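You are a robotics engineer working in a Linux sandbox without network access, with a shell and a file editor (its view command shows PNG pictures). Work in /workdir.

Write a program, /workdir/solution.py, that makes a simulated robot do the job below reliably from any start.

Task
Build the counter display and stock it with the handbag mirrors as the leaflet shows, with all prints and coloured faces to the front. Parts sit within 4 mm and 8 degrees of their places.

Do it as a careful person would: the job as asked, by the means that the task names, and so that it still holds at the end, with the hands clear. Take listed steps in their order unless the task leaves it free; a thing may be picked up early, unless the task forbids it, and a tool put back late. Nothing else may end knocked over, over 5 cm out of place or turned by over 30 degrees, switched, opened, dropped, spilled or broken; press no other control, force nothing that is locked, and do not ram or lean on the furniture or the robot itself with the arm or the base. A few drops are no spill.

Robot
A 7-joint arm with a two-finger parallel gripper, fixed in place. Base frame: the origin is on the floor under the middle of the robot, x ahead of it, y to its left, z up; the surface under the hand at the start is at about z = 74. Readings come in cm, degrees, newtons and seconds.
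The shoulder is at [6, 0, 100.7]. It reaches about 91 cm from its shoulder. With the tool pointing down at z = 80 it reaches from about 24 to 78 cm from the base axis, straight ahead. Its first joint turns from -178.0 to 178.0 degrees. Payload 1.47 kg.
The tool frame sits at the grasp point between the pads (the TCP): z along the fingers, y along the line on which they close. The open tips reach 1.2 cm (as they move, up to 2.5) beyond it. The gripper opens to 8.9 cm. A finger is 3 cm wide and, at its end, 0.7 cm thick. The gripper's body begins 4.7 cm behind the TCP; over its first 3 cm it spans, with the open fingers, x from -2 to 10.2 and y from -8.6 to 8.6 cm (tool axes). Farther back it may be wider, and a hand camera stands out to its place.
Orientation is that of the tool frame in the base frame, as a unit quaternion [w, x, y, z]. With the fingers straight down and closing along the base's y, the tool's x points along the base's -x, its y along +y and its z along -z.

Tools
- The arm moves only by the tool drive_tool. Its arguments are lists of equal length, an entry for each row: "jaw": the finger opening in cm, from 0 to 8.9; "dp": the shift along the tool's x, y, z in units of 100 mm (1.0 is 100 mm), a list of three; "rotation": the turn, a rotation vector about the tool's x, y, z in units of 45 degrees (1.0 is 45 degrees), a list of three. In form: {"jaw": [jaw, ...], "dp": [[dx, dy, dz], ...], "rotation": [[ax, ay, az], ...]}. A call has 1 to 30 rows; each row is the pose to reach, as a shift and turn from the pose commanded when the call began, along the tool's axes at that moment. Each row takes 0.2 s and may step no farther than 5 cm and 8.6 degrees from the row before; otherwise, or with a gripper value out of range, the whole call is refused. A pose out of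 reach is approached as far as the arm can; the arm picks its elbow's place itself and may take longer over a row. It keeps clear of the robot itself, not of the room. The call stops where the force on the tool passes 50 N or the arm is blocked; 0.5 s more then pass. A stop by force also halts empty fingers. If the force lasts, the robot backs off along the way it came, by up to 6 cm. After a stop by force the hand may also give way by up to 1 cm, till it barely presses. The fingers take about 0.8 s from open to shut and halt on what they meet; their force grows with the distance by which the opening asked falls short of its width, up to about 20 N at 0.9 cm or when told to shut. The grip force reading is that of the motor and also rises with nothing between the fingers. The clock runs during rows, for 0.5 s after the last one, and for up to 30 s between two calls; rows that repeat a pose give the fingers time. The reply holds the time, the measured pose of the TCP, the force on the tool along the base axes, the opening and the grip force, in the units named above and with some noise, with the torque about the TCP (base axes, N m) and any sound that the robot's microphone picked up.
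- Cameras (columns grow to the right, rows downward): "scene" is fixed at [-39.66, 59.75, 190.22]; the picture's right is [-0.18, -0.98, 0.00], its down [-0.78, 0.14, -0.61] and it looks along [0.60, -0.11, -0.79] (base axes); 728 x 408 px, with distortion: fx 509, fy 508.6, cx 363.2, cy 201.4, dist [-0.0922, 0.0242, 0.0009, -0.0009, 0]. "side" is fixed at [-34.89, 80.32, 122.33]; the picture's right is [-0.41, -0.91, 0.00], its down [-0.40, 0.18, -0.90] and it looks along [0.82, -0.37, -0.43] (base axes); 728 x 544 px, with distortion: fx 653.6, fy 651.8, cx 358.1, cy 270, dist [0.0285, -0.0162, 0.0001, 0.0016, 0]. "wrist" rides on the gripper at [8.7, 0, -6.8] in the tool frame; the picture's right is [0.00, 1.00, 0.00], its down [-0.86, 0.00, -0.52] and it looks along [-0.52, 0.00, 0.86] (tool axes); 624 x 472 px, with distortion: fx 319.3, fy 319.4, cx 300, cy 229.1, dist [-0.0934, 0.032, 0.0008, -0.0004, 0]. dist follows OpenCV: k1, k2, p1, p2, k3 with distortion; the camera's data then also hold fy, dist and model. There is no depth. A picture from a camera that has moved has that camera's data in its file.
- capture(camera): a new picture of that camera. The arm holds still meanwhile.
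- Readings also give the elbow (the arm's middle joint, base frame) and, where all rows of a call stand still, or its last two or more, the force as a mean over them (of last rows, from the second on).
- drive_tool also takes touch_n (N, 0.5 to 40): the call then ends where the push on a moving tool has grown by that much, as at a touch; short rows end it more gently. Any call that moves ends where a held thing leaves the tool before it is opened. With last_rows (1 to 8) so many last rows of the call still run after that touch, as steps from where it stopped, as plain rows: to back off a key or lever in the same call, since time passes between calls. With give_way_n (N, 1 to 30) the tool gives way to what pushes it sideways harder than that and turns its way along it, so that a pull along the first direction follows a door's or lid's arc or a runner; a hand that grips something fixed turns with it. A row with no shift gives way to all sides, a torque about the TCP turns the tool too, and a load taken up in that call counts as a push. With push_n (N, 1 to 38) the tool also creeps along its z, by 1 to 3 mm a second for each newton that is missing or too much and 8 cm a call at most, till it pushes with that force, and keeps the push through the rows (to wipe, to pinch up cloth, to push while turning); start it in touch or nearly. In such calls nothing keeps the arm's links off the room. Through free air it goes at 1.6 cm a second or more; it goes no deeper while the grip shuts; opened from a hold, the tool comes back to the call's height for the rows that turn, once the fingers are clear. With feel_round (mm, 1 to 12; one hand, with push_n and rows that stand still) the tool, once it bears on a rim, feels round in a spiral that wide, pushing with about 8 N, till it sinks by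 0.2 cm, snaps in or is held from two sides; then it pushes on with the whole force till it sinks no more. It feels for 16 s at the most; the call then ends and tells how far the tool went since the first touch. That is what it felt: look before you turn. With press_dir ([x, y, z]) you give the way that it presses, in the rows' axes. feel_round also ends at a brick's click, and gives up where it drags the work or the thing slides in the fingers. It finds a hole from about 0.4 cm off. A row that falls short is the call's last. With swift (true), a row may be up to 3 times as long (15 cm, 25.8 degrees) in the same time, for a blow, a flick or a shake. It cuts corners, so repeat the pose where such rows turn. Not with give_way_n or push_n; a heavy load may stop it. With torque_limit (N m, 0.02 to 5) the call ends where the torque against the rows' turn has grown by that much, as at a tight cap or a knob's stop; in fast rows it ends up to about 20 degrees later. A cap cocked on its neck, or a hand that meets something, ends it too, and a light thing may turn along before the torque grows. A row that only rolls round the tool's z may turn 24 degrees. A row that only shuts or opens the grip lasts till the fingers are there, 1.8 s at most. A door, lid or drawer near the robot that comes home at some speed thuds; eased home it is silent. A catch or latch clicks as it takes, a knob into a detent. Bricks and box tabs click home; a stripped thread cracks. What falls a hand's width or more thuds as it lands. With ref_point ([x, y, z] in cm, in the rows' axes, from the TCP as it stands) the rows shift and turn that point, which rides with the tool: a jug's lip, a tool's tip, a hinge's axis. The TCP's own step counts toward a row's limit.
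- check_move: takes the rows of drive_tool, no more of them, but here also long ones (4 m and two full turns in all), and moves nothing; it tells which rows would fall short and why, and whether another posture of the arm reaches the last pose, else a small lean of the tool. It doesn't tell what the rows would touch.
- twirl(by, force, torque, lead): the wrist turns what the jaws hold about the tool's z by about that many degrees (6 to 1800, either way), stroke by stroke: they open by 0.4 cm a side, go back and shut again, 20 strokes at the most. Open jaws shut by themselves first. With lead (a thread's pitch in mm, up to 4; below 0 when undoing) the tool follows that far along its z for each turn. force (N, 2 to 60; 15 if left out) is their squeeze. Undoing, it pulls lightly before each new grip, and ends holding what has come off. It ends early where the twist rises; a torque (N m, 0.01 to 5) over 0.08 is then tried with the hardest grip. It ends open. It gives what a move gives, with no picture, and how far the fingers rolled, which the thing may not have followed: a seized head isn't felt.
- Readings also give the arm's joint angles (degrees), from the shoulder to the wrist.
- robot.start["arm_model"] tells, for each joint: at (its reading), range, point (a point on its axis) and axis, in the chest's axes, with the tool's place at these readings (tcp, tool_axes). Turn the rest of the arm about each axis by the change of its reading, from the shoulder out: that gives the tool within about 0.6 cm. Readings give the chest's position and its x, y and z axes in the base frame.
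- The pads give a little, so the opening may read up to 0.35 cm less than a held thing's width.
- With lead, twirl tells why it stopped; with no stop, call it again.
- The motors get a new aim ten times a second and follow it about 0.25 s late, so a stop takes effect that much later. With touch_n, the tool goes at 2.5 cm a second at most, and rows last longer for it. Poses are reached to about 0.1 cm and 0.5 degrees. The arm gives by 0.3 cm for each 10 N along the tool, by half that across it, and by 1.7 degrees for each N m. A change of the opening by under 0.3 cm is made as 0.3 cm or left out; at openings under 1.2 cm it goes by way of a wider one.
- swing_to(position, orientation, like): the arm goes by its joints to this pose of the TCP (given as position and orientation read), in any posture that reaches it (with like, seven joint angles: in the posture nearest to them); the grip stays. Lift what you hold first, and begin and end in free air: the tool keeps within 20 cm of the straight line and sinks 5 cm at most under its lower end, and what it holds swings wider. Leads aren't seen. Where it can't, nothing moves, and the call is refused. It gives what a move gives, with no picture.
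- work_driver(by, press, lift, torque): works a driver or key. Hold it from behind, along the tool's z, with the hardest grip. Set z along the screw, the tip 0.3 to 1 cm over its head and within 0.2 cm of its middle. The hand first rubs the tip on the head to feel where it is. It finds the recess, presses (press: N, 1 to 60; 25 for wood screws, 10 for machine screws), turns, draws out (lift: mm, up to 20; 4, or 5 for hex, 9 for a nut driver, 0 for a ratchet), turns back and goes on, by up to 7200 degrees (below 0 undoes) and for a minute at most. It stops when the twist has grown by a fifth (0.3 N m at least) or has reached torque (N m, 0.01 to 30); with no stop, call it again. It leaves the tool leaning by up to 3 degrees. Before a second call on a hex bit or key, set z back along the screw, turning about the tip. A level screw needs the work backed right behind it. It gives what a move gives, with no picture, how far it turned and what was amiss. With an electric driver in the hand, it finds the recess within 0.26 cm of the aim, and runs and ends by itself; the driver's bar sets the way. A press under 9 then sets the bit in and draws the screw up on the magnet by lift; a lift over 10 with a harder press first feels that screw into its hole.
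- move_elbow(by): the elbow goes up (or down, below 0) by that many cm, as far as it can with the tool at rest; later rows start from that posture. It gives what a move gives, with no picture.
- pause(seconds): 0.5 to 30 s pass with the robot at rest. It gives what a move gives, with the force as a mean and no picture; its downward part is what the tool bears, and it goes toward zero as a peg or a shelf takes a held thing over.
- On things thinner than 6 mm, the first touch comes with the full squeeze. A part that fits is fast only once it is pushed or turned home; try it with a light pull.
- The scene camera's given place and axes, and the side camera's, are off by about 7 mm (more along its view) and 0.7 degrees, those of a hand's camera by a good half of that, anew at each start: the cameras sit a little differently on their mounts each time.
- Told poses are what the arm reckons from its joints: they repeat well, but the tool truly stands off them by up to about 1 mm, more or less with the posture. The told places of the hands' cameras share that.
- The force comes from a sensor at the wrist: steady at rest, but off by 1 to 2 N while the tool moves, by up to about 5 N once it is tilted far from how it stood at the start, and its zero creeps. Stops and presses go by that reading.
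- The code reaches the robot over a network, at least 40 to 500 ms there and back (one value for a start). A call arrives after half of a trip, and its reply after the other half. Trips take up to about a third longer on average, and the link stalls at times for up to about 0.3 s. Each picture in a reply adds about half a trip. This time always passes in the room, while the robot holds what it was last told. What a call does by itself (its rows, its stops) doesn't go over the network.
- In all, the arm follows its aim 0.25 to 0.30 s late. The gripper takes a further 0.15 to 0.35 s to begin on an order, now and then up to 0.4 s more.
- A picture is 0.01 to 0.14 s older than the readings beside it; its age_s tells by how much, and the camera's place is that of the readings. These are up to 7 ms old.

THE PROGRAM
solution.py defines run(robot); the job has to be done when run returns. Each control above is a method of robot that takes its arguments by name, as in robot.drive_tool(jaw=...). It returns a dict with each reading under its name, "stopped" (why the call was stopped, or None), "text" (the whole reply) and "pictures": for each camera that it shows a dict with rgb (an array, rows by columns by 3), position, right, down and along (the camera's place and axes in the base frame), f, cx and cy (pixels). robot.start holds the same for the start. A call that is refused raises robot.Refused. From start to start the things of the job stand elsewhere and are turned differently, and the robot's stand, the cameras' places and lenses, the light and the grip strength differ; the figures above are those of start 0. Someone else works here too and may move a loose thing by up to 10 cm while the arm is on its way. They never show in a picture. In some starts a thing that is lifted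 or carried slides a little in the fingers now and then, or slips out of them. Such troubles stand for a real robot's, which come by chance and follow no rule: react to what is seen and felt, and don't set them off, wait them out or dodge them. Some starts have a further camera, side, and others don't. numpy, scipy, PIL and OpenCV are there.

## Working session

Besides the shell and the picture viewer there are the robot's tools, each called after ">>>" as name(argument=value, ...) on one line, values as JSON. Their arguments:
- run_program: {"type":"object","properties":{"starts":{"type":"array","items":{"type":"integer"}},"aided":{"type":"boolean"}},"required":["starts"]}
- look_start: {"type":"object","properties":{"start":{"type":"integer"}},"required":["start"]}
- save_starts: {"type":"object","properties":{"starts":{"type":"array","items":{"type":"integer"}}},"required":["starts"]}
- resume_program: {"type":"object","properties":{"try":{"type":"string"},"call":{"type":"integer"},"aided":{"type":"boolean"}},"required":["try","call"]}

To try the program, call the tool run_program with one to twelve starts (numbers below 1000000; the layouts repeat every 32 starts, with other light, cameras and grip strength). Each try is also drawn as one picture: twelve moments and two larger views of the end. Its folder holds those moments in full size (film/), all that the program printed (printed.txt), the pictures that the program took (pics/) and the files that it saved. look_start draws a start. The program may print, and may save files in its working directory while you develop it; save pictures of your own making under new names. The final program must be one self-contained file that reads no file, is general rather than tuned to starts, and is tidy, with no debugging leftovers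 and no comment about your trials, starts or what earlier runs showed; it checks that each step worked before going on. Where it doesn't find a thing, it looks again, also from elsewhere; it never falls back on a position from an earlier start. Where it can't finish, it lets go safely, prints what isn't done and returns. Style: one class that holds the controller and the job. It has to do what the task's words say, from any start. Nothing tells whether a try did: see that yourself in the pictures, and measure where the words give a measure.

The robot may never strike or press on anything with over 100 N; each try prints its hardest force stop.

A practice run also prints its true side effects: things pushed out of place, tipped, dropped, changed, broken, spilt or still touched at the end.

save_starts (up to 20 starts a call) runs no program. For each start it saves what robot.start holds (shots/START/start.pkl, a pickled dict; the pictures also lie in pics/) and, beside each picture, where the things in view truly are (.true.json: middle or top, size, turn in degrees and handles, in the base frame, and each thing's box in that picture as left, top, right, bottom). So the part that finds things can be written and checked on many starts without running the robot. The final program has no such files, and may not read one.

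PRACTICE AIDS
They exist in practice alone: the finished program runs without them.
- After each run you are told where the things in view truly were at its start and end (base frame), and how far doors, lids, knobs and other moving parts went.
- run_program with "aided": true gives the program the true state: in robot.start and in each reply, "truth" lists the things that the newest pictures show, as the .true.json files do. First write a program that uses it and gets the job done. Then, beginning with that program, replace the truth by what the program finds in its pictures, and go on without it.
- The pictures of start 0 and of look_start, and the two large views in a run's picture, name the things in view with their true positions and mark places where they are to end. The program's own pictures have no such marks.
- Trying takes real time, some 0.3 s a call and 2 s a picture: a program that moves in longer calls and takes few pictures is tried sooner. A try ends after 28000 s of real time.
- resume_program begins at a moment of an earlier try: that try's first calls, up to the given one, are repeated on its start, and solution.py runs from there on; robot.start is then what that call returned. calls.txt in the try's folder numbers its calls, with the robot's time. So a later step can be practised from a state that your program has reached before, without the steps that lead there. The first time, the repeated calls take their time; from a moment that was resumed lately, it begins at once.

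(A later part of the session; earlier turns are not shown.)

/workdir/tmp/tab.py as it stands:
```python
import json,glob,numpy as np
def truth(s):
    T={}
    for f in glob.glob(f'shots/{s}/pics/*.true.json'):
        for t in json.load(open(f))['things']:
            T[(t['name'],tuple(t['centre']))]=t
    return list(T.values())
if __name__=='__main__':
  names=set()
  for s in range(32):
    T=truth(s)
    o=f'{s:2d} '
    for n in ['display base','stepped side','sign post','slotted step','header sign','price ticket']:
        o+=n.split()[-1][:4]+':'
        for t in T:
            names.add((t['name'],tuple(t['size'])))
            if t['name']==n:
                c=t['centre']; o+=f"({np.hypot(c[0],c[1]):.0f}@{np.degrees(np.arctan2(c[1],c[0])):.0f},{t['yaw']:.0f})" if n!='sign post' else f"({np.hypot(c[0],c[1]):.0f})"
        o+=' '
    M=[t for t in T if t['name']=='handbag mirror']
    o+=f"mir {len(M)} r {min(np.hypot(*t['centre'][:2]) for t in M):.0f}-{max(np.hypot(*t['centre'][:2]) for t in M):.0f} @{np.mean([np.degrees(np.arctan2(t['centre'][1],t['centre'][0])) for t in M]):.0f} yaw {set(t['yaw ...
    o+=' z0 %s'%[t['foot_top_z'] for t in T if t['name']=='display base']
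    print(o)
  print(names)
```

View /workdir/tmp/m0.png

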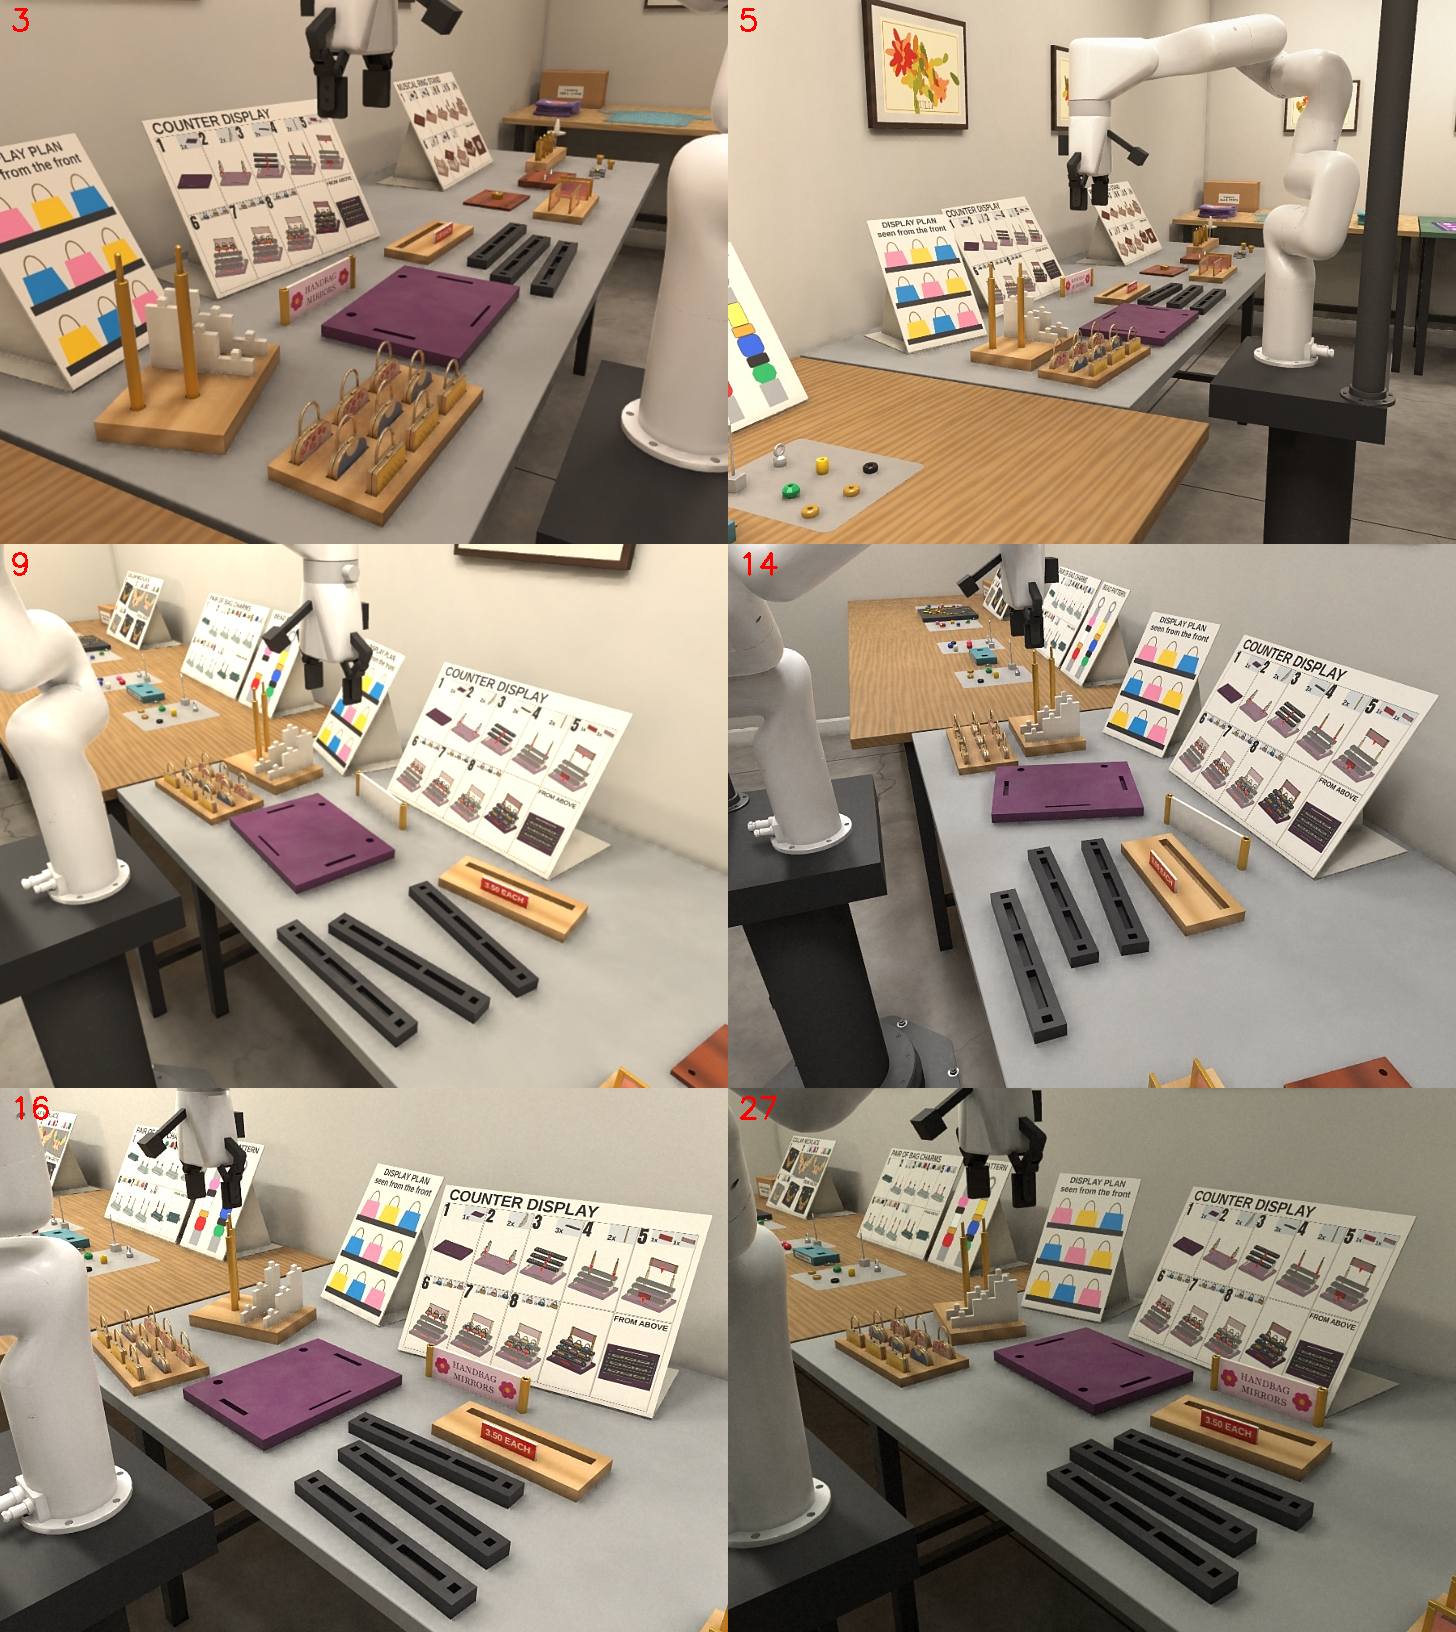

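```bash
cd /workdir; cat > tmp/tri.py <<'E'
import pickle, cv2, numpy as np
d=pickle.load(open('shots/16/start.pkl','rb'))
def ray(c,u,v):
    K=np.array([[c['f'],0,c['cx']],[0,c['fy'],c['cy']],[0,0,1]])
    x,y=cv2.undistortPoints(np.array([[[u,v]]],float),K,np.array(c['dist']))[0,0]
    return c['position'],c['right']*x+c['down']*y+c['along']
def onz(c,u,v,z):
    o,r=ray(c,u,v); return o+r*(z-o[2])/r[2]
s=d['pictures']['side']
a=onz(s,398,1350-1088,74); b=onz(s,653,1418-1088,74)
print(a,b,np.linalg.norm(a-b))
e=(b-a)/np.linalg.norm(b-a)
for (u,v),q in [((448,1186-1088),a),((713,1214-1088),b)]:
    o,r=ray(s,u,v); t=((q-o)@e)/(r@e); print(o+t*r)
print(onz(s,319,1308-1088,74),onz(s,392,1327-1088,74))
import sys; sys.path.insert(0,'tmp')
from tab import truth
for t in truth(16): print(t['name'],t['centre'],t['yaw'],t['foot_top_z'])
E
python3 tmp/tri.py
```

```text
[63.48280004  0.3414622  74.        ] [ 72.01547504 -40.49735685  74.        ] 41.72068652163051
[79.1893809   3.62312296 99.5596509 ]
[ 87.81298468 -37.19669785  99.89805299]
[67.15898004 25.04751341 74.        ] [70.32889628  8.00294951 74.        ]
display base [41.1, 2.3, 75.0] 0.0 [74.0, 76.1]
stepped side [54.5, 28.3, 80.4] -71.0 [75.4, 85.5]
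sign post [51.8, 33.2, 84.3] 109.0 [74.6, 93.9]
stepped side [56.1, 23.6, 80.4] -71.0 [75.4, 85.5]
sign post [55.3, 37.8, 84.3] 109.0 [74.6, 93.9]
slotted step [25.9, -29.7, 74.9] -94.0 [74.0, 75.8]
slotted step [33.9, -28.3, 74.9] -96.0 [74.0, 75.8]
slotted step [41.7, -24.0, 74.9] -86.0 [74.0, 75.8]
header sign [60.9, -16.8, 76.7] -88.0 [74.0, 79.5]
price ticket [49.1, -30.7, 76.5] -89.0 [74.9, 78.1]
handbag mirror [27.7, 37.7, 77.6] -98.0 [74.6, 80.7]
handbag mirror [31.8, 37.1, 77.6] -98.0 [74.6, 80.7]
handbag mirror [36.0, 36.5, 77.6] -98.0 [74.6, 80.7]
handbag mirror [30.7, 29.7, 77.6] -98.0 [74.6, 80.7]
handbag mirror [34.9, 29.1, 77.6] -98.0 [74.6, 80.7]
handbag mirror [26.6, 30.3, 77.6] -98.0 [74.6, 80.7]
```

```bash
cd /workdir; mkdir -p dev; cat > dev/lib0.py <<'E'
import numpy as np, cv2, pickle, time
from scipy.spatial.transform import Rotation as Rot
def unit(v): v=np.asarray(v,float); return v/np.linalg.norm(v)
def quatR(q): return Rot.from_quat([q[1],q[2],q[3],q[0]]).as_matrix()
def Rquat(R): q=Rot.from_matrix(R).as_quat(); return [q[3],q[0],q[1],q[2]]
def rv(v): return Rot.from_rotvec(np.asarray(v,float)).as_matrix()
def down(az,tilt=0):
    """tool pointing down, the camera looking towards azimuth az; tilt leans the fingers towards az"""
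    return rv([0,0,np.radians(az)])@rv([0,-np.radians(tilt),0])@np.diag([-1.,1,-1])
CAMP=np.array([8.67,0,-6.84]); CAMR=np.array([[0,1,0],[-0.8558,0,-0.5174],[-0.5174,0,0.8558]]).T
class Arm:
    def __init__(s,robot):
        s.r=robot; s.jaw=robot.start['finger_gap']; s.take(robot.start); s.p,s.R=s.mp.copy(),s.mR.copy(); s.shots=[]
        s.jaw=min(8.9,max(0,s.jaw))
    def take(s,o):
        s.o=o; s.mp=np.array(o['position']); s.mR=quatR(o['orientation']); return o
    def path(s,poses,jaws=None,**k):
        dp=[(s.R.T@(p-s.p)/10).tolist() for p,R in poses]
        ro=[(Rot.from_matrix(s.R.T@R).as_rotvec(degrees=True)/45).tolist() for p,R in poses]
        o=s.take(s.r.drive_tool(jaw=jaws or [s.jaw]*len(poses),dp=dp,rotation=ro,**k))
        if o['stopped'] or np.linalg.norm(s.mp-poses[-1][0])>1:
            print('  stop',o['stopped'],s.mp,poses[-1][0], o['text'][:300]); s.p,s.R=s.mp.copy(),s.mR.copy()
        else: s.p,s.R=poses[-1]
        return o
    def move(s,p,R=None,step=4.0,turn=7.5,hold=0,**k):
        p=np.array(p,float); R=s.R if R is None else R
        w=Rot.from_matrix(s.R.T@R).as_rotvec()
        n=int(max(1,np.ceil(np.linalg.norm(p-s.p)/step),np.ceil(np.degrees(np.linalg.norm(w))/turn)))
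        P=[(s.p+(p-s.p)*i/n,s.R@rv(w*i/n)) for i in range(1,n+1)]+[(p,R)]*hold
        while P:
            o=s.path(P[:30],**k); P=P[30:]
            if o['stopped']: break
        return o
    def grip(s,j):
        s.jaw=j; return s.path([(s.p,s.R)])
    def shot(s,cam='wrist'):
        o=s.take(s.r.capture(camera=cam)); s.shots.append(o); return o['pictures'][cam]
    def look(s,campos,target,roll=0):
        z=unit(np.array(target,float)-campos); x=unit(np.cross(z,[0,0,1.])); 
        x=-x; y=np.cross(z,x)
        R=np.array([x,y,z]).T@rv([0,0,np.radians(roll)])@CAMR.T
        s.move(np.array(campos)-R@CAMP,R,hold=2); return s.shot()
    def save(s,n='shots.pkl'): pickle.dump(s.shots,open(n,'wb'))
E
cat dev/lib0.py > solution.py; cat >> solution.py <<'E'
def run(robot):
    import os; print(os.getcwd(), dir(robot))
    a=Arm(robot)
    a.move(a.p+[0,0,8])
    A=np.array([63.48,0.34,74]);B=np.array([72.02,-40.5,74]);C=np.array([79.19,3.62,99.7])
    n=unit(np.cross(B-A,C-A)); 
    if n[2]<0:n=-n
    print(a.o['text'])
    for (u,v,d) in [(.5,.5,34),(.15,.68,19),(.38,.68,19),(.62,.68,19),(.85,.68,19),(.85,.28,19),(.62,.28,19),(.38,.28,19),(.15,.28,19)]:
        t=A+(B-A)*u+(C-A)*v
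        a.look(t+n*d,t)
        print(a.mp,a.o['joint angles'])
    print(a.o['text'])
    a.save()
E
```

```text
(no output)
```

>>> run_program(starts=[16], aided=true)

```text
start 16: the program crashed; ended at 5 s after 3 calls; force stops 0; side effects: none; picture: runs/004_start16/film.png
truly, at the start (base frame, cm): display base middle [41.1, 2.3, 75.0], turned 0.0 degrees; stepped side middle [54.5, 28.3, 80.4], turned -71.0 degrees; sign post middle [51.8, 33.2, 84.3], turned 109.0 degrees; stepped side middle [56.1, 23.6, 80.4], turned -71.0 degrees; sign post middle [55.3, 37.8, 84.3], turned 109.0 degrees; slotted step middle [25.9, -29.7, 74.9], turned -94.0 degrees; slotted step middle [33.9, -28.3, 74.9], turned -96.0 degrees; slotted step middle [41.7, -24.0, 74.9], turned -86.0 degrees; header sign middle [60.9, -16.8, 76.7], turned -88.0 degrees; price ticket middle [49.1, -30.7, 76.5], turned -89.0 degrees; handbag mirror middle [27.7, 37.7, 77.6], turned -98.0 degrees; handbag mirror middle [31.8, 37.1, 77.6], turned -98.0 degrees; handbag mirror middle [36.0, 36.5, 77.6], turned -98.0 degrees; handbag mirror middle [30.7, 29.7, 77.6], turned -98.0 degrees; handbag mirror middle [34.9, 29.1, 77.6], turned -98.0 degrees; handbag mirror middle [26.6, 30.3, 77.6], turned -98.0 degrees
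truly, at the end (base frame, cm): display base middle [41.1, 2.3, 75.0], turned 0.0 degrees; stepped side middle [54.5, 28.3, 80.4], turned -71.0 degrees; sign post middle [51.8, 33.2, 84.3], turned 109.0 degrees; stepped side middle [56.1, 23.6, 80.4], turned -71.0 degrees; sign post middle [55.3, 37.8, 84.3], turned 109.0 degrees; slotted step middle [25.9, -29.7, 74.9], turned -94.0 degrees; slotted step middle [33.9, -28.3, 74.9], turned -96.0 degrees; slotted step middle [41.7, -24.0, 74.9], turned -86.0 degrees; header sign middle [60.9, -16.8, 76.7], turned -88.0 degrees; price ticket middle [49.1, -30.7, 76.5], turned -89.0 degrees; handbag mirror middle [27.7, 37.7, 77.6], turned -98.0 degrees; handbag mirror middle [31.8, 37.1, 77.6], turned -98.0 degrees; handbag mirror middle [36.0, 36.5, 77.6], turned -98.0 degrees; handbag mirror middle [30.7, 29.7, 77.6], turned -98.0 degrees; handbag mirror middle [34.9, 29.1, 77.6], turned -98.0 degrees; handbag mirror middle [26.6, 30.3, 77.6], turned -98.0 degrees
/workdir/runs/004_start16 ['Refused', '__class__', '__delattr__', '__dict__', '__dir__', '__doc__', '__eq__', '__firstlineno__', '__format__', '__ge__', '__getattr__', '__getattribute__', '__getstate__', '__gt__', '__hash__', '__init__', '__init_subclass__', '__le__', '__lt__', '__module__', '__ne__', '__new__', '__reduce__', '__reduce_ex__', '__repr__', '__setattr__', '__sizeof__', '__static_attributes__', '__str__', '__subclasshook__', '__weakref__', '_answer', '_n', 'start']
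t: 1.1
position: [41.45, 20.63, 109.67]
orientation: [0.002, -0.002, 1.0, 0.001]
ft_force: [0.1, 0.0, 0.1]
moment: [0.0, 0.02, 0.0]
finger_gap: 8.88
grip_force: 0.1
joint angles: [64.8, -15.5, -29.4, 109.5, -7.6, 83.9, -143.1]
elbow: [6.9, -4.21, 130.2]
joints allow a turn about the tool's z of: [320.0, -30.0]
chest position: [0.02, 0.01, 100.71]
chest axes: [[1.0, 0.0, 0.0], [0.0, 1.0, 0.0], [0.0, 0.0, 1.0]]
Traceback (most recent call last):
  File "solution.py", line 54, in run
    a.look(t+n*d,t)
    ~~~~~~^^^^^^^^^
  File "solution.py", line 42, in look
    s.move(np.array(campos)-R@CAMP,R,hold=2); return s.shot()
                                                     ~~~~~~^^
  File "solution.py", line 37, in shot
    o=s.take(s.r.capture(camera=cam)); s.shots.append(o); return o['pictures'][cam]
  File "solution.py", line 16, in take
    s.o=o; s.mp=np.array(o['position']); s.mR=quatR(o['orientation']); return o
                         ~^^^^^^^^^^^^
KeyError: 'position'
```

```bash
cd /workdir; sed -i "s/o=s.take(s.r.capture(camera=cam)); s.shots.append(o)/o=s.r.capture(camera=cam); o['last']=s.o; s.shots.append(o)/" dev/lib0.py solution.py; sed -i "s/^    a.save()/    a.save(); print({k:v for k,v in a.shots[-1].items() if k not in ('pictures','last')}); print(a.o.keys())/" solution.py
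```

```text
(no output)
```

>>> run_program(starts=[16])

```text
start 16: the program ran to its end; ended at 17 s after 19 calls; force stops 0; side effects: none; picture: runs/005_start16/film.png
truly, at the start (base frame, cm): display base middle [41.1, 2.3, 75.0], turned 0.0 degrees; stepped side middle [54.5, 28.3, 80.4], turned -71.0 degrees; sign post middle [51.8, 33.2, 84.3], turned 109.0 degrees; stepped side middle [56.1, 23.6, 80.4], turned -71.0 degrees; sign post middle [55.3, 37.8, 84.3], turned 109.0 degrees; slotted step middle [25.9, -29.7, 74.9], turned -94.0 degrees; slotted step middle [33.9, -28.3, 74.9], turned -96.0 degrees; slotted step middle [41.7, -24.0, 74.9], turned -86.0 degrees; header sign middle [60.9, -16.8, 76.7], turned -88.0 degrees; price ticket middle [49.1, -30.7, 76.5], turned -89.0 degrees; handbag mirror middle [27.7, 37.7, 77.6], turned -98.0 degrees; handbag mirror middle [31.8, 37.1, 77.6], turned -98.0 degrees; handbag mirror middle [36.0, 36.5, 77.6], turned -98.0 degrees; handbag mirror middle [30.7, 29.7, 77.6], turned -98.0 degrees; handbag mirror middle [34.9, 29.1, 77.6], turned -98.0 degrees; handbag mirror middle [26.6, 30.3, 77.6], turned -98.0 degrees
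truly, at the end (base frame, cm): display base middle [41.1, 2.3, 75.0], turned 0.0 degrees; stepped side middle [54.5, 28.3, 80.4], turned -71.0 degrees; sign post middle [51.8, 33.2, 84.3], turned 109.0 degrees; stepped side middle [56.1, 23.6, 80.4], turned -71.0 degrees; sign post middle [55.3, 37.8, 84.3], turned 109.0 degrees; slotted step middle [25.9, -29.7, 74.9], turned -94.0 degrees; slotted step middle [33.9, -28.3, 74.9], turned -96.0 degrees; slotted step middle [41.7, -24.0, 74.9], turned -86.0 degrees; header sign middle [60.9, -16.8, 76.7], turned -88.0 degrees; price ticket middle [49.1, -30.7, 76.5], turned -89.0 degrees; handbag mirror middle [27.7, 37.7, 77.6], turned -98.0 degrees; handbag mirror middle [31.8, 37.1, 77.6], turned -98.0 degrees; handbag mirror middle [36.0, 36.5, 77.6], turned -98.0 degrees; handbag mirror middle [30.7, 29.7, 77.6], turned -98.0 degrees; handbag mirror middle [34.9, 29.1, 77.6], turned -98.0 degrees; handbag mirror middle [26.6, 30.3, 77.6], turned -98.0 degrees
0.2]
moment: [-0.03, 0.01, -0.01]
finger_gap: 8.88
grip_force: 0.1
joint angles: [115.5, -85.0, -69.0, 79.8, -90.7, 84.7, -175.5]
elbow: [22.9, -24.1, 105.09]
out of reach, approached as far as t
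[ 73.   -18.29  99.26] [115.5, -85.0, -69.0, 79.8, -90.7, 84.7, -175.5]
  stop None [ 72.95 -18.36  99.29] [ 76.24351124 -33.22642532  99.3548915 ] t: 11.3
position: [72.95, -18.36, 99.29]
orientation: [0.231, -0.099, 0.968, 0.024]
ft_force: [-0.3, 0.1, 0.1]
moment: [-0.02, -0.04, -0.01]
finger_gap: 8.88
grip_force: 0.1
joint angles: [114.8, -83.5, -70.7, 79.9, -88.8, 83.3, -175.5]
elbow: [22.6, -24.18, 105.69]
out of reach, approached as far a
[ 72.95 -18.36  99.29] [114.8, -83.5, -70.7, 79.9, -88.8, 83.3, -175.5]
  stop None [ 72.98 -18.53  99.2 ] [ 69.95951124 -34.53842532  89.0748915 ] t: 12.3
position: [72.98, -18.53, 99.2]
orientation: [0.231, -0.095, 0.968, 0.023]
ft_force: [-0.3, 0.0, -0.2]
moment: [-0.01, -0.05, -0.01]
finger_gap: 8.88
grip_force: 0.0
joint angles: [115.3, -85.2, -69.0, 80.0, -91.1, 84.7, -175.1]
elbow: [22.8, -24.18, 104.99]
out of reach, approached as far a
[ 72.98 -18.53  99.2 ] [115.3, -85.2, -69.0, 80.0, -91.1, 84.7, -175.1]
  stop None [ 72.5  -19.07  98.31] [ 67.99531124 -25.14522532  89.0748915 ] t: 13.4
position: [72.5, -19.07, 98.31]
orientation: [0.231, -0.095, 0.968, 0.023]
ft_force: [-0.3, 0.0, -0.2]
moment: [0.0, -0.06, 0.0]
finger_gap: 8.88
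grip_force: 0.1
joint angles: [113.7, -86.1, -69.4, 81.7, -91.3, 84.1, -175.2]
elbow: [22.2, -24.71, 104.5]
out of reach, approached as far as the
[ 72.5  -19.07  98.31] [113.7, -86.1, -69.4, 81.7, -91.3, 84.1, -175.2]
[ 65.95 -15.34  89.11] [99.2, -95.7, -76.0, 107.4, -97.8, 78.9, -166.4]
[63.97 -6.01 89.06] [102.0, -94.4, -76.9, 117.1, -100.1, 79.6, -153.5]
t: 17.1
position: [63.97, -6.01, 89.06]
orientation: [0.232, -0.101, 0.967, 0.023]
ft_force: [-0.3, 0.0, 0.1]
mean force: [-0.35, 0.28, 0.0]
moment: [0.0, -0.04, 0.0]
finger_gap: 8.88
grip_force: 0.1
joint angles: [102.0, -94.4, -76.9, 117.1, -100.1, 79.6, -153.5]
elbow: [17.1, -27.59, 99.68]
joints allow a turn about the tool's z of: [330.0, -20.0]
chest position: [0.02, 0.01, 100.71]
chest axes: [[1.0, 0.0, 0.0], [0.0, 1.0, 0.0], [0.0, 0.0, 1.0]]
{'stopped': None, 'text': 'taken', 'taken': ''}
dict_keys(['stopped', 'text', 't', 'position', 'orientation', 'ft_force', 'mean force', 'moment', 'finger_gap', 'grip_force', 'joint angles', 'elbow', "joints allow a turn about the tool's z of", 'chest position', 'chest axes', 'pictures'])
```

```bash
cd /workdir/runs/005_start16; ls . pics; cat calls.txt | cut -c1-200; python3 -c "
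import cv2,glob,numpy as np
f=sorted(glob.glob('pics/*wrist.png')); print(f)
I=[cv2.imread(x)[::-1,::-1] for x in f][-9:]
I=[cv2.resize(i,None,fx=1.3,fy=1.3,interpolation=cv2.INTER_CUBIC) for i in I]
cv2.imwrite('/workdir/tmp/a.png',np.vstack([np.hstack([I[1],I[2]]),np.hstack([I[3],I[4]]),np.hstack([I[8],I[7]])]))
"; grep -v "^[a-z]" printed.txt | head -40
```

```text
.:
calls.txt
film
film.png
pics
printed.txt
shots.pkl
solution.py

pics:
000_scene.json
000_scene.png
000_side.json
000_side.png
000_wrist.json
000_wrist.png
003_wrist.json
003_wrist.png
006_wrist.json
006_wrist.png
008_wrist.json
008_wrist.png
010_wrist.json
010_wrist.png
012_wrist.json
012_wrist.png
015_wrist.json
015_wrist.png
017_wrist.json
017_wrist.png
019_wrist.json
019_wrist.png
021_wrist.json
021_wrist.png
1 1.0 s drive_tool
2 4.5 s drive_tool
3 4.6 s capture
4 7.0 s drive_tool
5 7.1 s capture
6 8.8 s drive_tool
7 8.9 s capture
8 10.2 s drive_tool
9 10.4 s capture
10 11.3 s drive_tool
11 11.4 s capture
12 12.3 s drive_tool
13 12.5 s capture
14 13.4 s drive_tool
15 13.5 s capture
16 15.2 s drive_tool
17 15.3 s capture
18 17.1 s drive_tool
19 17.2 s capture
['pics/000_wrist.png', 'pics/003_wrist.png', 'pics/006_wrist.png', 'pics/008_wrist.png', 'pics/010_wrist.png', 'pics/012_wrist.png', 'pics/015_wrist.png', 'pics/017_wrist.png', 'pics/019_wrist.png', 'pics/021_wrist.png']
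/workdir/runs/005_start16 ['Refused', '__class__', '__delattr__', '__dict__', '__dir__', '__doc__', '__eq__', '__firstlineno__', '__format__', '__ge__', '__getattr__', '__getattribute__', '__getstate__', '__gt__', '__hash__', '__init__', '__init_subclass__', '__le__', '__lt__', '__module__', '__ne__', '__new__', '__reduce__', '__reduce_ex__', '__repr__', '__setattr__', '__sizeof__', '__static_attributes__', '__str__', '__subclasshook__', '__weakref__', '_answer', '_n', 'start']
[ 57.9  -22.18 102.64] [83.5, -77.4, -67.8, 107.7, -72.8, 79.8, -175.3]
[70.19 -4.71 99.33] [113.0, -70.7, -80.0, 96.8, -79.4, 72.0, -157.9]
[ 72.13 -14.1   99.36] [111.7, -73.4, -80.6, 86.5, -78.2, 73.5, -170.5]
  stop None [ 73.   -18.29  99.26] [ 74.27931124 -23.83322532  99.3548915 ] t: 10.2
[ 73.   -18.29  99.26] [115.5, -85.0, -69.0, 79.8, -90.7, 84.7, -175.5]
  stop None [ 72.95 -18.36  99.29] [ 76.24351124 -33.22642532  99.3548915 ] t: 11.3
[ 72.95 -18.36  99.29] [114.8, -83.5, -70.7, 79.9, -88.8, 83.3, -175.5]
  stop None [ 72.98 -18.53  99.2 ] [ 69.95951124 -34.53842532  89.0748915 ] t: 12.3
[ 72.98 -18.53  99.2 ] [115.3, -85.2, -69.0, 80.0, -91.1, 84.7, -175.1]
  stop None [ 72.5  -19.07  98.31] [ 67.99531124 -25.14522532  89.0748915 ] t: 13.4
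[ 72.5  -19.07  98.31] [113.7, -86.1, -69.4, 81.7, -91.3, 84.1, -175.2]
[ 65.95 -15.34  89.11] [99.2, -95.7, -76.0, 107.4, -97.8, 78.9, -166.4]
[63.97 -6.01 89.06] [102.0, -94.4, -76.9, 117.1, -100.1, 79.6, -153.5]
{'stopped': None, 'text': 'taken', 'taken': ''}
```

View /workdir/tmp/a.png

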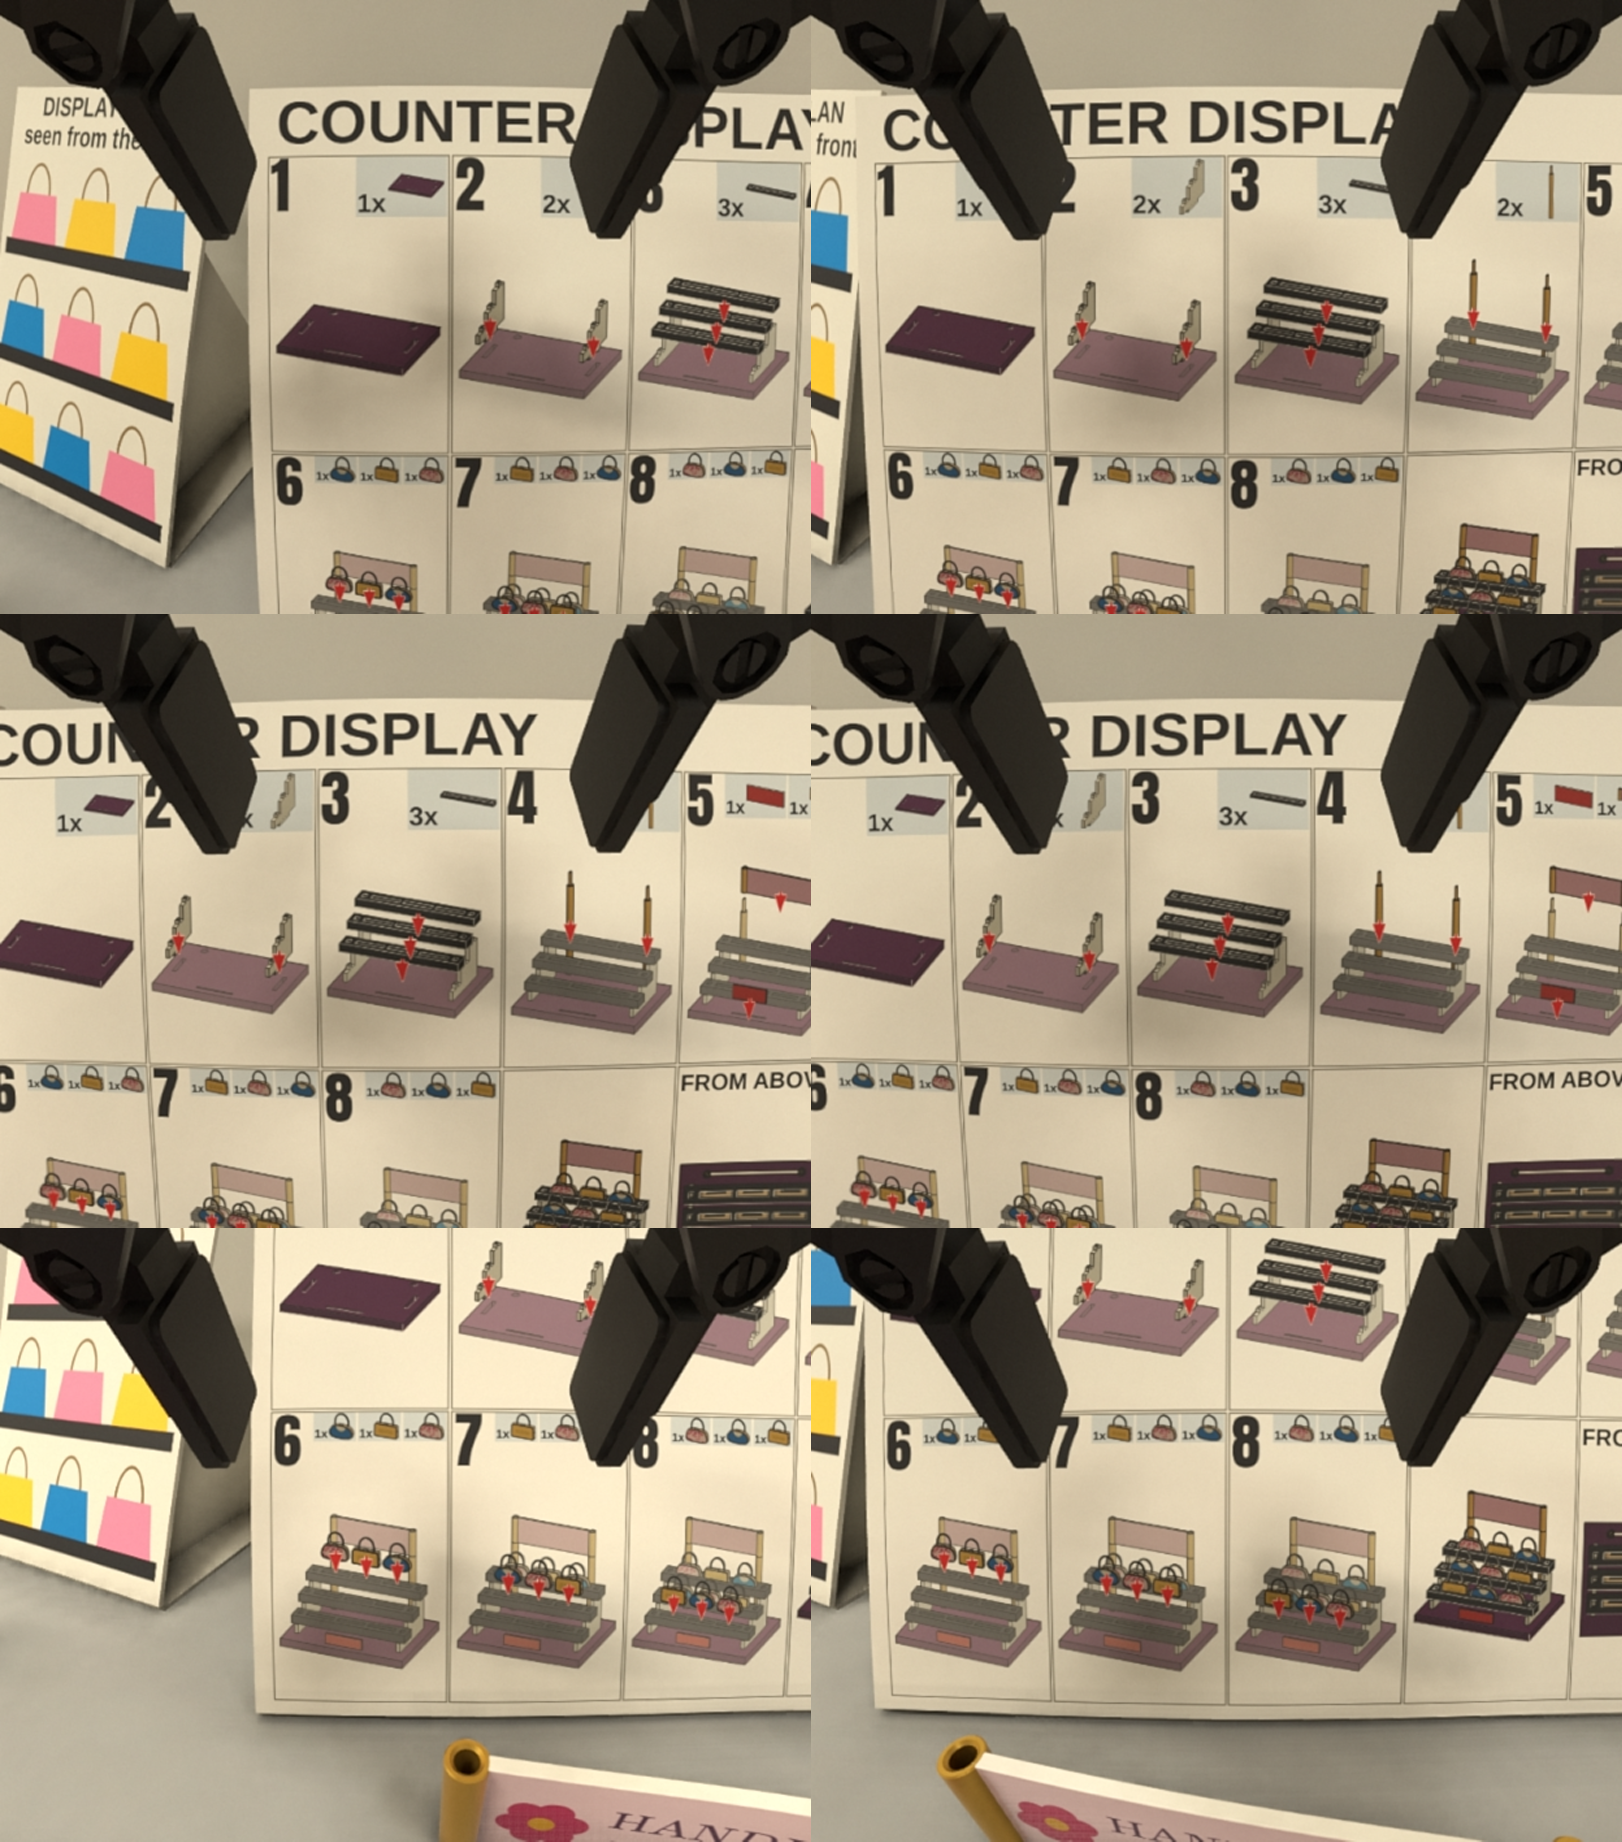

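```bash
cd /workdir; cat > tmp/kin.py <<'E'
import pickle,numpy as np
from scipy.spatial.transform import Rotation as Rot
np.set_printoptions(precision=3,suppress=True,linewidth=150)
for s in [0,1,16,7]:
    d=pickle.load(open(f'shots/{s}/start.pkl','rb')); m=d['arm_model']
    P=np.array(m['point']);A=np.array(m['axis']);A/=np.linalg.norm(A,axis=1)[:,None];q=np.radians(m['at'])
    # back to zero
    T=np.eye(4);Z=[]
    for i in range(7):
        Z.append((T[:3,:3]@P[i]+T[:3,3],T[:3,:3]@A[i]))
        R=Rot.from_rotvec(-q[i]*A[i]).as_matrix();E=np.eye(4);E[:3,:3]=R;E[:3,3]=P[i]-R@P[i];T=T@E
    print(np.array([np.r_[a,b] for a,b in Z]));print(T[:3,:3]@m['tcp']+T[:3,3]);print(T[:3,:3]@np.array(m['tool_axes']).T, m['range'])
E
python3 tmp/kin.py
```

```text
[[ 6.     0.     0.     0.     0.     1.   ]
 [ 6.     0.     0.    -0.     1.     0.   ]
 [ 5.999  0.005 29.297  0.    -0.     1.   ]
 [11.256  0.005 29.303  0.     1.     0.   ]
 [ 3.512  0.001 63.553  0.     0.     1.   ]
 [ 3.512  0.001 63.553  0.     1.    -0.   ]
 [-4.087 -0.001 73.253  0.     0.     1.   ]]
[-4.085 -0.003 88.233]
[[-1. -0.  0.]
 [ 0. -1.  0.]
 [ 0.  0.  1.]] [[-175.0, 175.0], [-116.0, 118.0], [-175.0, 175.0], [-3.0, 181.0], [-175.0, 175.0], [-95.0, 178.0], [-175.0, 175.0]]
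[[ 6.     0.     0.     0.     0.     1.   ]
 [ 6.     0.     0.    -0.     1.     0.   ]
 [ 5.996  0.004 29.301 -0.     0.     1.   ]
 [11.253  0.005 29.303  0.     1.     0.   ]
 [ 3.514 -0.001 63.548  0.    -0.     1.   ]
 [ 3.514 -0.001 63.548  0.     1.     0.   ]
 [-4.086  0.004 73.247  0.    -0.     1.   ]]
[-4.08   0.001 88.227]
[[-1. -0.  0.]
 [ 0. -1. -0.]
 [ 0. -0.  1.]] [[-175.0, 175.0], [-116.0, 118.0], [-175.0, 175.0], [-3.0, 181.0], [-175.0, 175.0], [-95.0, 178.0], [-175.0, 175.0]]
[[ 6.     0.     0.     0.     0.     1.   ]
 [ 6.     0.     0.     0.     1.     0.   ]
 [ 6.001 -0.003 29.304 -0.     0.     1.   ]
 [11.244 -0.006 29.298  0.     1.     0.   ]
 [ 3.491  0.003 63.548  0.     0.     1.   ]
 [ 3.491  0.003 63.548  0.     1.     0.   ]
 [-4.111 -0.004 73.251  0.    -0.     1.   ]]
[-4.118 -0.01  88.231]
[[-1. -0.  0.]
 [ 0. -1. -0.]
 [ 0. -0.  1.]] [[-175.0, 175.0], [-116.0, 118.0], [-175.0, 175.0], [-3.0, 181.0], [-175.0, 175.0], [-95.0, 178.0], [-175.0, 175.0]]
[[ 6.     0.     0.     0.     0.     1.   ]
 [ 6.     0.     0.     0.     1.     0.   ]
 [ 5.999 -0.003 29.301  0.    -0.     1.   ]
 [11.249 -0.002 29.303 -0.     1.     0.   ]
 [ 3.505 -0.005 63.563  0.    -0.     1.   ]
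 [ 3.505 -0.005 63.563  0.     1.     0.   ]
 [-4.091 -0.008 73.261 -0.    -0.     1.   ]]
[-4.089 -0.009 88.241]
[[-1. -0. -0.]
 [ 0. -1. -0.]
 [-0. -0.  1.]] [[-175.0, 175.0], [-116.0, 118.0], [-175.0, 175.0], [-3.0, 181.0], [-175.0, 175.0], [-95.0, 178.0], [-175.0, 175.0]]
```

```bash
cd /workdir; cat >> dev/lib0.py <<'E'
JP=np.array([[6,0,0],[6,0,0],[6,0,29.3],[11.25,0,29.3],[3.5,0,63.55],[3.5,0,63.55],[-4.1,0,73.25]])+[0,0,100.7]
JA=np.array([[0,0,1.],[0,1,0],[0,0,1],[0,1,0],[0,0,1],[0,1,0],[0,0,1]])
JL=np.radians([[-175.0, 175.0], [-116.0, 118.0], [-175.0, 175.0], [-3.0, 181.0], [-175.0, 175.0], [-95.0, 178.0], [-175.0, 175.0]])
def rod(a,t):
    K=np.array([[0,-a[2],a[1]],[a[2],0,-a[0]],[-a[1],a[0],0]]); return np.eye(3)+np.sin(t)*K+(1-np.cos(t))*K@K
def fk(q):
    R=np.eye(3);t=np.zeros(3);P=[];A=[]
    for i in range(7):
        P.append(R@JP[i]+t);A.append(R@JA[i]);r=rod(JA[i],q[i]);t=t+R@(JP[i]-r@JP[i]);R=R@r
    return R@[-4.1,0,188.93]+t,R@np.diag([-1.,-1,1]),np.array(P),np.array(A)
def ik(p,R,q0,margin=np.radians(4)):
    q=np.array(q0,float)
    for it in range(150):
        x,Rx,P,A=fk(q); e=np.r_[p-x,30*Rot.from_matrix(R@Rx.T).as_rotvec()]
        J=np.vstack([np.cross(A,x-P).T,30*A.T])
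        Ji=J.T@np.linalg.inv(J@J.T+np.eye(6)*1.0)
        g=np.zeros(7); g[2]=-q[2]*.3; g[4]=-q[4]*.1
        lo=np.clip(JL[:,0]+.4-q,0,None);hi=np.clip(q-JL[:,1]+.4,0,None); g+=(lo-hi)*1.0
        n=np.linalg.svd(J)[2][-1]
        d=Ji@e+(n*(n@g) if it<120 else 0); d*=min(1,.3/np.abs(d).max())
        q=np.clip(q+d,JL[:,0]+margin,JL[:,1]-margin)
        if np.abs(d).max()<1e-4: break
    return q if np.linalg.norm(e)<.05 else None
def solve(p,R):
    az=np.arctan2(p[1],p[0]-6); best=None
    yaw=np.arctan2(R[1,0],R[0,0]); q7=(yaw-az+np.pi)%(2*np.pi)-np.pi
    for sw in (0,.8,-.8):
      for s7 in ((-q7,) if abs(q7)<2.3 else (2.6,-2.6)):
        q=ik(p,R,[az-sw*.7,.2,sw,1.7,0,1.3,s7])
        if q is not None:
            c=q[2]**2+q[4]**2*.3+10*np.sum(np.clip(JL[:,0]+.4-q,0,None)**2+np.clip(q-JL[:,1]+.4,0,None)**2)
            if best is None or c<best[0]: best=(c,q)
    return None if best is None else best[1]
def swing(s,p,R):
    q=solve(np.array(p,float),R)
    if q is None: print('no ik',p); return False
    try: o=s.take(s.r.swing_to(position=list(map(float,p)),orientation=list(map(float,Rquat(R))),like=np.degrees(q).tolist()))
    except s.r.Refused as e: print('refused',e); return False
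    print('swing',np.round(np.degrees(q)),o['joint angles'],o['t'],o['stopped'],np.round(s.mp-p,2))
    s.p,s.R=np.array(p,float),R; return True
Arm.swing=swing
def view(s,target,az,pitch,dist,roll=0,safe=104):
    """camera looks at target along azimuth az, pitch degrees below the horizon"""
    R=down(az,(90-pitch)-31.15)@rv([0,0,np.radians(roll)])
    p=np.array(target)-R@CAMR[:,2]*dist-R@CAMP
    if solve(p,R) is None: print('no view',target,az,pitch); return
    if s.p[2]<safe: s.move([s.p[0],s.p[1],safe])
    hi=np.array([p[0],p[1],max(p[2],safe)])
    if not s.swing(hi,R): return
    s.move(p,R,hold=2); s.shot(); print('view',len(s.shots)-1,target,az,pitch,dist)
Arm.view=view
E
cat dev/lib0.py > solution.py; cat >> solution.py <<'E'
def run(robot):
    t0=time.time()
    a=Arm(robot)
    for az,pi,d in [(0,90,28),(90,90,28),(180,90,28),(-90,90,28),(45,55,28),(-135,55,28),(135,60,28),(-45,60,28)]: a.view([41.1,2.3,76],az,pi,d)
    for c in ([49.5,-8,76],[32,9,76],[50,9,76]): a.view(c,0,90,14)
    for az,pi,d in [(-6,35,20),(-6,60,20),(174,35,20),(174,60,20),(84,50,22),(-96,50,22),(0,90,22),(180,90,22)]: a.view([30.7,29.7,77],az,pi,d)
    for az,pi,d in [(109,35,24),(109,50,24),(19,45,26),(60,40,26),(160,50,28)]: a.view([55.3,26,81],az,pi,d)
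    for az,pi,d in [(19,40,28),(30,75,34),(-71,50,30)]: a.view([53.5,35.5,86],az,pi,d)
    for az,pi,d in [(0,90,24),(180,90,24),(-90,50,24),(0,50,24)]: a.view([33.9,-28.3,75],az,pi,d)
    a.view([32.9,-38,75],0,90,13)
    for az,pi,d in [(0,40,20),(0,90,20),(-90,50,20),(180,60,20)]: a.view([50.5,-30.7,76],az,pi,d)
    for az,pi,d in [(0,40,20),(0,85,20),(-90,55,22)]: a.view([60.9,-16.8,77],az,pi,d)
    a.move([a.p[0],a.p[1],104]); a.swing([41,2,90],down(0,-31))
    for j in (8.9,6,4,2,1,0):
        o=a.grip(j); a.shot(); print(j,o['finger_gap'],o['grip_force'],o['t'])
    a.save(); print(time.time()-t0)
E
```

```text
(no output)
```

>>> run_program(starts=[16])

```text
start 16: the program ran to its end; ended at 273 s after 153 calls; force stops 0; side effects: none; picture: runs/006_start16/film.png
truly, at the start (base frame, cm): display base middle [41.1, 2.3, 75.0], turned 0.0 degrees; stepped side middle [54.5, 28.3, 80.4], turned -71.0 degrees; sign post middle [51.8, 33.2, 84.3], turned 109.0 degrees; stepped side middle [56.1, 23.6, 80.4], turned -71.0 degrees; sign post middle [55.3, 37.8, 84.3], turned 109.0 degrees; slotted step middle [25.9, -29.7, 74.9], turned -94.0 degrees; slotted step middle [33.9, -28.3, 74.9], turned -96.0 degrees; slotted step middle [41.7, -24.0, 74.9], turned -86.0 degrees; header sign middle [60.9, -16.8, 76.7], turned -88.0 degrees; price ticket middle [49.1, -30.7, 76.5], turned -89.0 degrees; handbag mirror middle [27.7, 37.7, 77.6], turned -98.0 degrees; handbag mirror middle [31.8, 37.1, 77.6], turned -98.0 degrees; handbag mirror middle [36.0, 36.5, 77.6], turned -98.0 degrees; handbag mirror middle [30.7, 29.7, 77.6], turned -98.0 degrees; handbag mirror middle [34.9, 29.1, 77.6], turned -98.0 degrees; handbag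 mirror middle [26.6, 30.3, 77.6], turned -98.0 degrees
truly, at the end (base frame, cm): display base middle [41.1, 2.3, 75.0], turned 0.0 degrees; stepped side middle [54.5, 28.3, 80.4], turned -71.0 degrees; sign post middle [51.8, 33.2, 84.3], turned 109.0 degrees; stepped side middle [56.1, 23.6, 80.4], turned -71.0 degrees; sign post middle [55.3, 37.8, 84.3], turned 109.0 degrees; slotted step middle [25.9, -29.7, 74.9], turned -94.0 degrees; slotted step middle [33.9, -28.3, 74.9], turned -96.0 degrees; slotted step middle [41.7, -24.0, 74.9], turned -86.0 degrees; header sign middle [60.9, -16.8, 76.7], turned -88.0 degrees; price ticket middle [49.1, -30.7, 76.5], turned -89.0 degrees; handbag mirror middle [27.7, 37.7, 77.6], turned -98.0 degrees; handbag mirror middle [31.8, 37.1, 77.6], turned -98.0 degrees; handbag mirror middle [36.0, 36.5, 77.6], turned -98.0 degrees; handbag mirror middle [30.7, 29.7, 77.6], turned -98.0 degrees; handbag mirror middle [34.9, 29.1, 77.6], turned -98.0 degrees; handbag mirror middle [26.6, 30.3, 77.6], turned -98.0 degrees
-4.8, 56.7, -165.9] 153.6 None [-0.04 -0.01  0.  ]
view 20 [55.3, 26, 81] 19 45 26
swing [ 18. -11.  -1. 121.  15.  57. 130.] [16.9, -10.5, -0.4, 120.8, 15.4, 56.7, 129.3] 163.4 None [0.   0.   0.02]
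view 21 [55.3, 26, 81] 60 40 26
swing [ 19.  42.   1.  44.   5. 101.  41.] [17.7, 42.3, 4.3, 43.1, 3.0, 101.6, 41.2] 169.2 None [ 0.01 -0.03  0.1 ]
view 22 [55.3, 26, 81] 160 50 28
swing [  43.  -11.    1.  122.  -10.   52. -151.] [43.4, -10.9, 0.3, 122.2, -9.8, 51.8, -150.5] 176.6 None [0.03 0.05 0.04]
view 23 [53.5, 35.5, 86] 19 40 28
no view [53.5, 35.5, 86] 30 75
swing [ 49.  42.  -1.  45.  -7.  98. -62.] [49.3, 41.6, -2.2, 44.9, -6.2, 97.6, -62.0] 181.8 None [-0.01  0.03  0.04]
view 24 [53.5, 35.5, 86] -71 50 30
swing [-31.  11.  -1.  91. -16. 104. 148.] [-30.0, 11.3, -2.0, 91.4, -16.1, 104.0, 147.8] 189.3 None [0.01 0.06 0.  ]
view 25 [33.9, -28.3, 75] 0 90 24
swing [-57. -34.  -6. 143.  28.  59. -75.] [-57.8, -33.8, -5.3, 142.8, 28.6, 58.9, -75.0] 198.1 None [ 0.04 -0.02 -0.03]
view 26 [33.9, -28.3, 75] 180 90 24
swing [ -36.  -28.    1.  133.   -7.   70. -123.] [-34.9, -27.8, 0.5, 132.7, -7.7, 70.2, -122.3] 203.4 None [ 0.08 -0.    0.03]
view 27 [33.9, -28.3, 75] -90 50 24
swing [-55. -28.  -1. 133.   7.  70. 122.] [-55.1, -27.7, -1.2, 132.5, 7.2, 70.4, 121.8] 213.0 None [-0.04 -0.02  0.05]
view 28 [33.9, -28.3, 75] 0 50 24
swing [-39.  22.  -2.  78. -20. 104. 138.] [-37.1, 21.8, -4.3, 77.6, -19.1, 104.0, 137.8] 218.8 None [ 0.01  0.   -0.03]
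view 29 [32.9, -38, 75] 0 90 13
swing [-42.  -7.  -1. 117.  15.  57. 130.] [-39.4, -6.3, -3.1, 116.5, 14.6, 56.8, 130.7] 225.5 None [-0.01  0.   -0.01]
view 30 [50.5, -30.7, 76] 0 40 20
no ik [ 54.3795138 -30.7       104.       ]
swing [ -28.    5.   -0.  100.   -8.   71. -116.] [-26.2, 5.0, -2.4, 100.3, -8.0, 70.8, -116.1] 235.4 None [-0.03  0.02  0.04]
view 31 [50.5, -30.7, 76] -90 50 20
swing [-34.  14.   0.  88.   1.  77. -34.] [-34.4, 14.2, 0.5, 87.4, 0.4, 77.7, -33.7] 241.8 None [ 0.01 -0.03  0.  ]
view 32 [50.5, -30.7, 76] 180 60 20
swing [-21.  -4.   0. 115.   9.  51. 155.] [-18.6, -3.8, -2.2, 114.9, 8.1, 51.6, 154.9] 250.4 None [-0.    0.05 -0.02]
view 33 [60.9, -16.8, 77] 0 40 20
no view [60.9, -16.8, 77] 0 85
swing [ -12.   17.   -0.   84.   -4.   79. -101.] [-12.4, 16.4, 0.4, 84.4, -4.0, 78.2, -101.0] 260.3 None [-0.03  0.02  0.01]
view 34 [60.9, -16.8, 77] -90 55 22
no ik [41, 2, 90]
8.9 8.88 0.0 264.8
6 6.0 0.0 266.5
4 4.0 0.0 267.9
2 1.99 0.1 269.5
1 1.0 0.0 271.0
0 0.0 17.5 272.4
84.68598175048828
```

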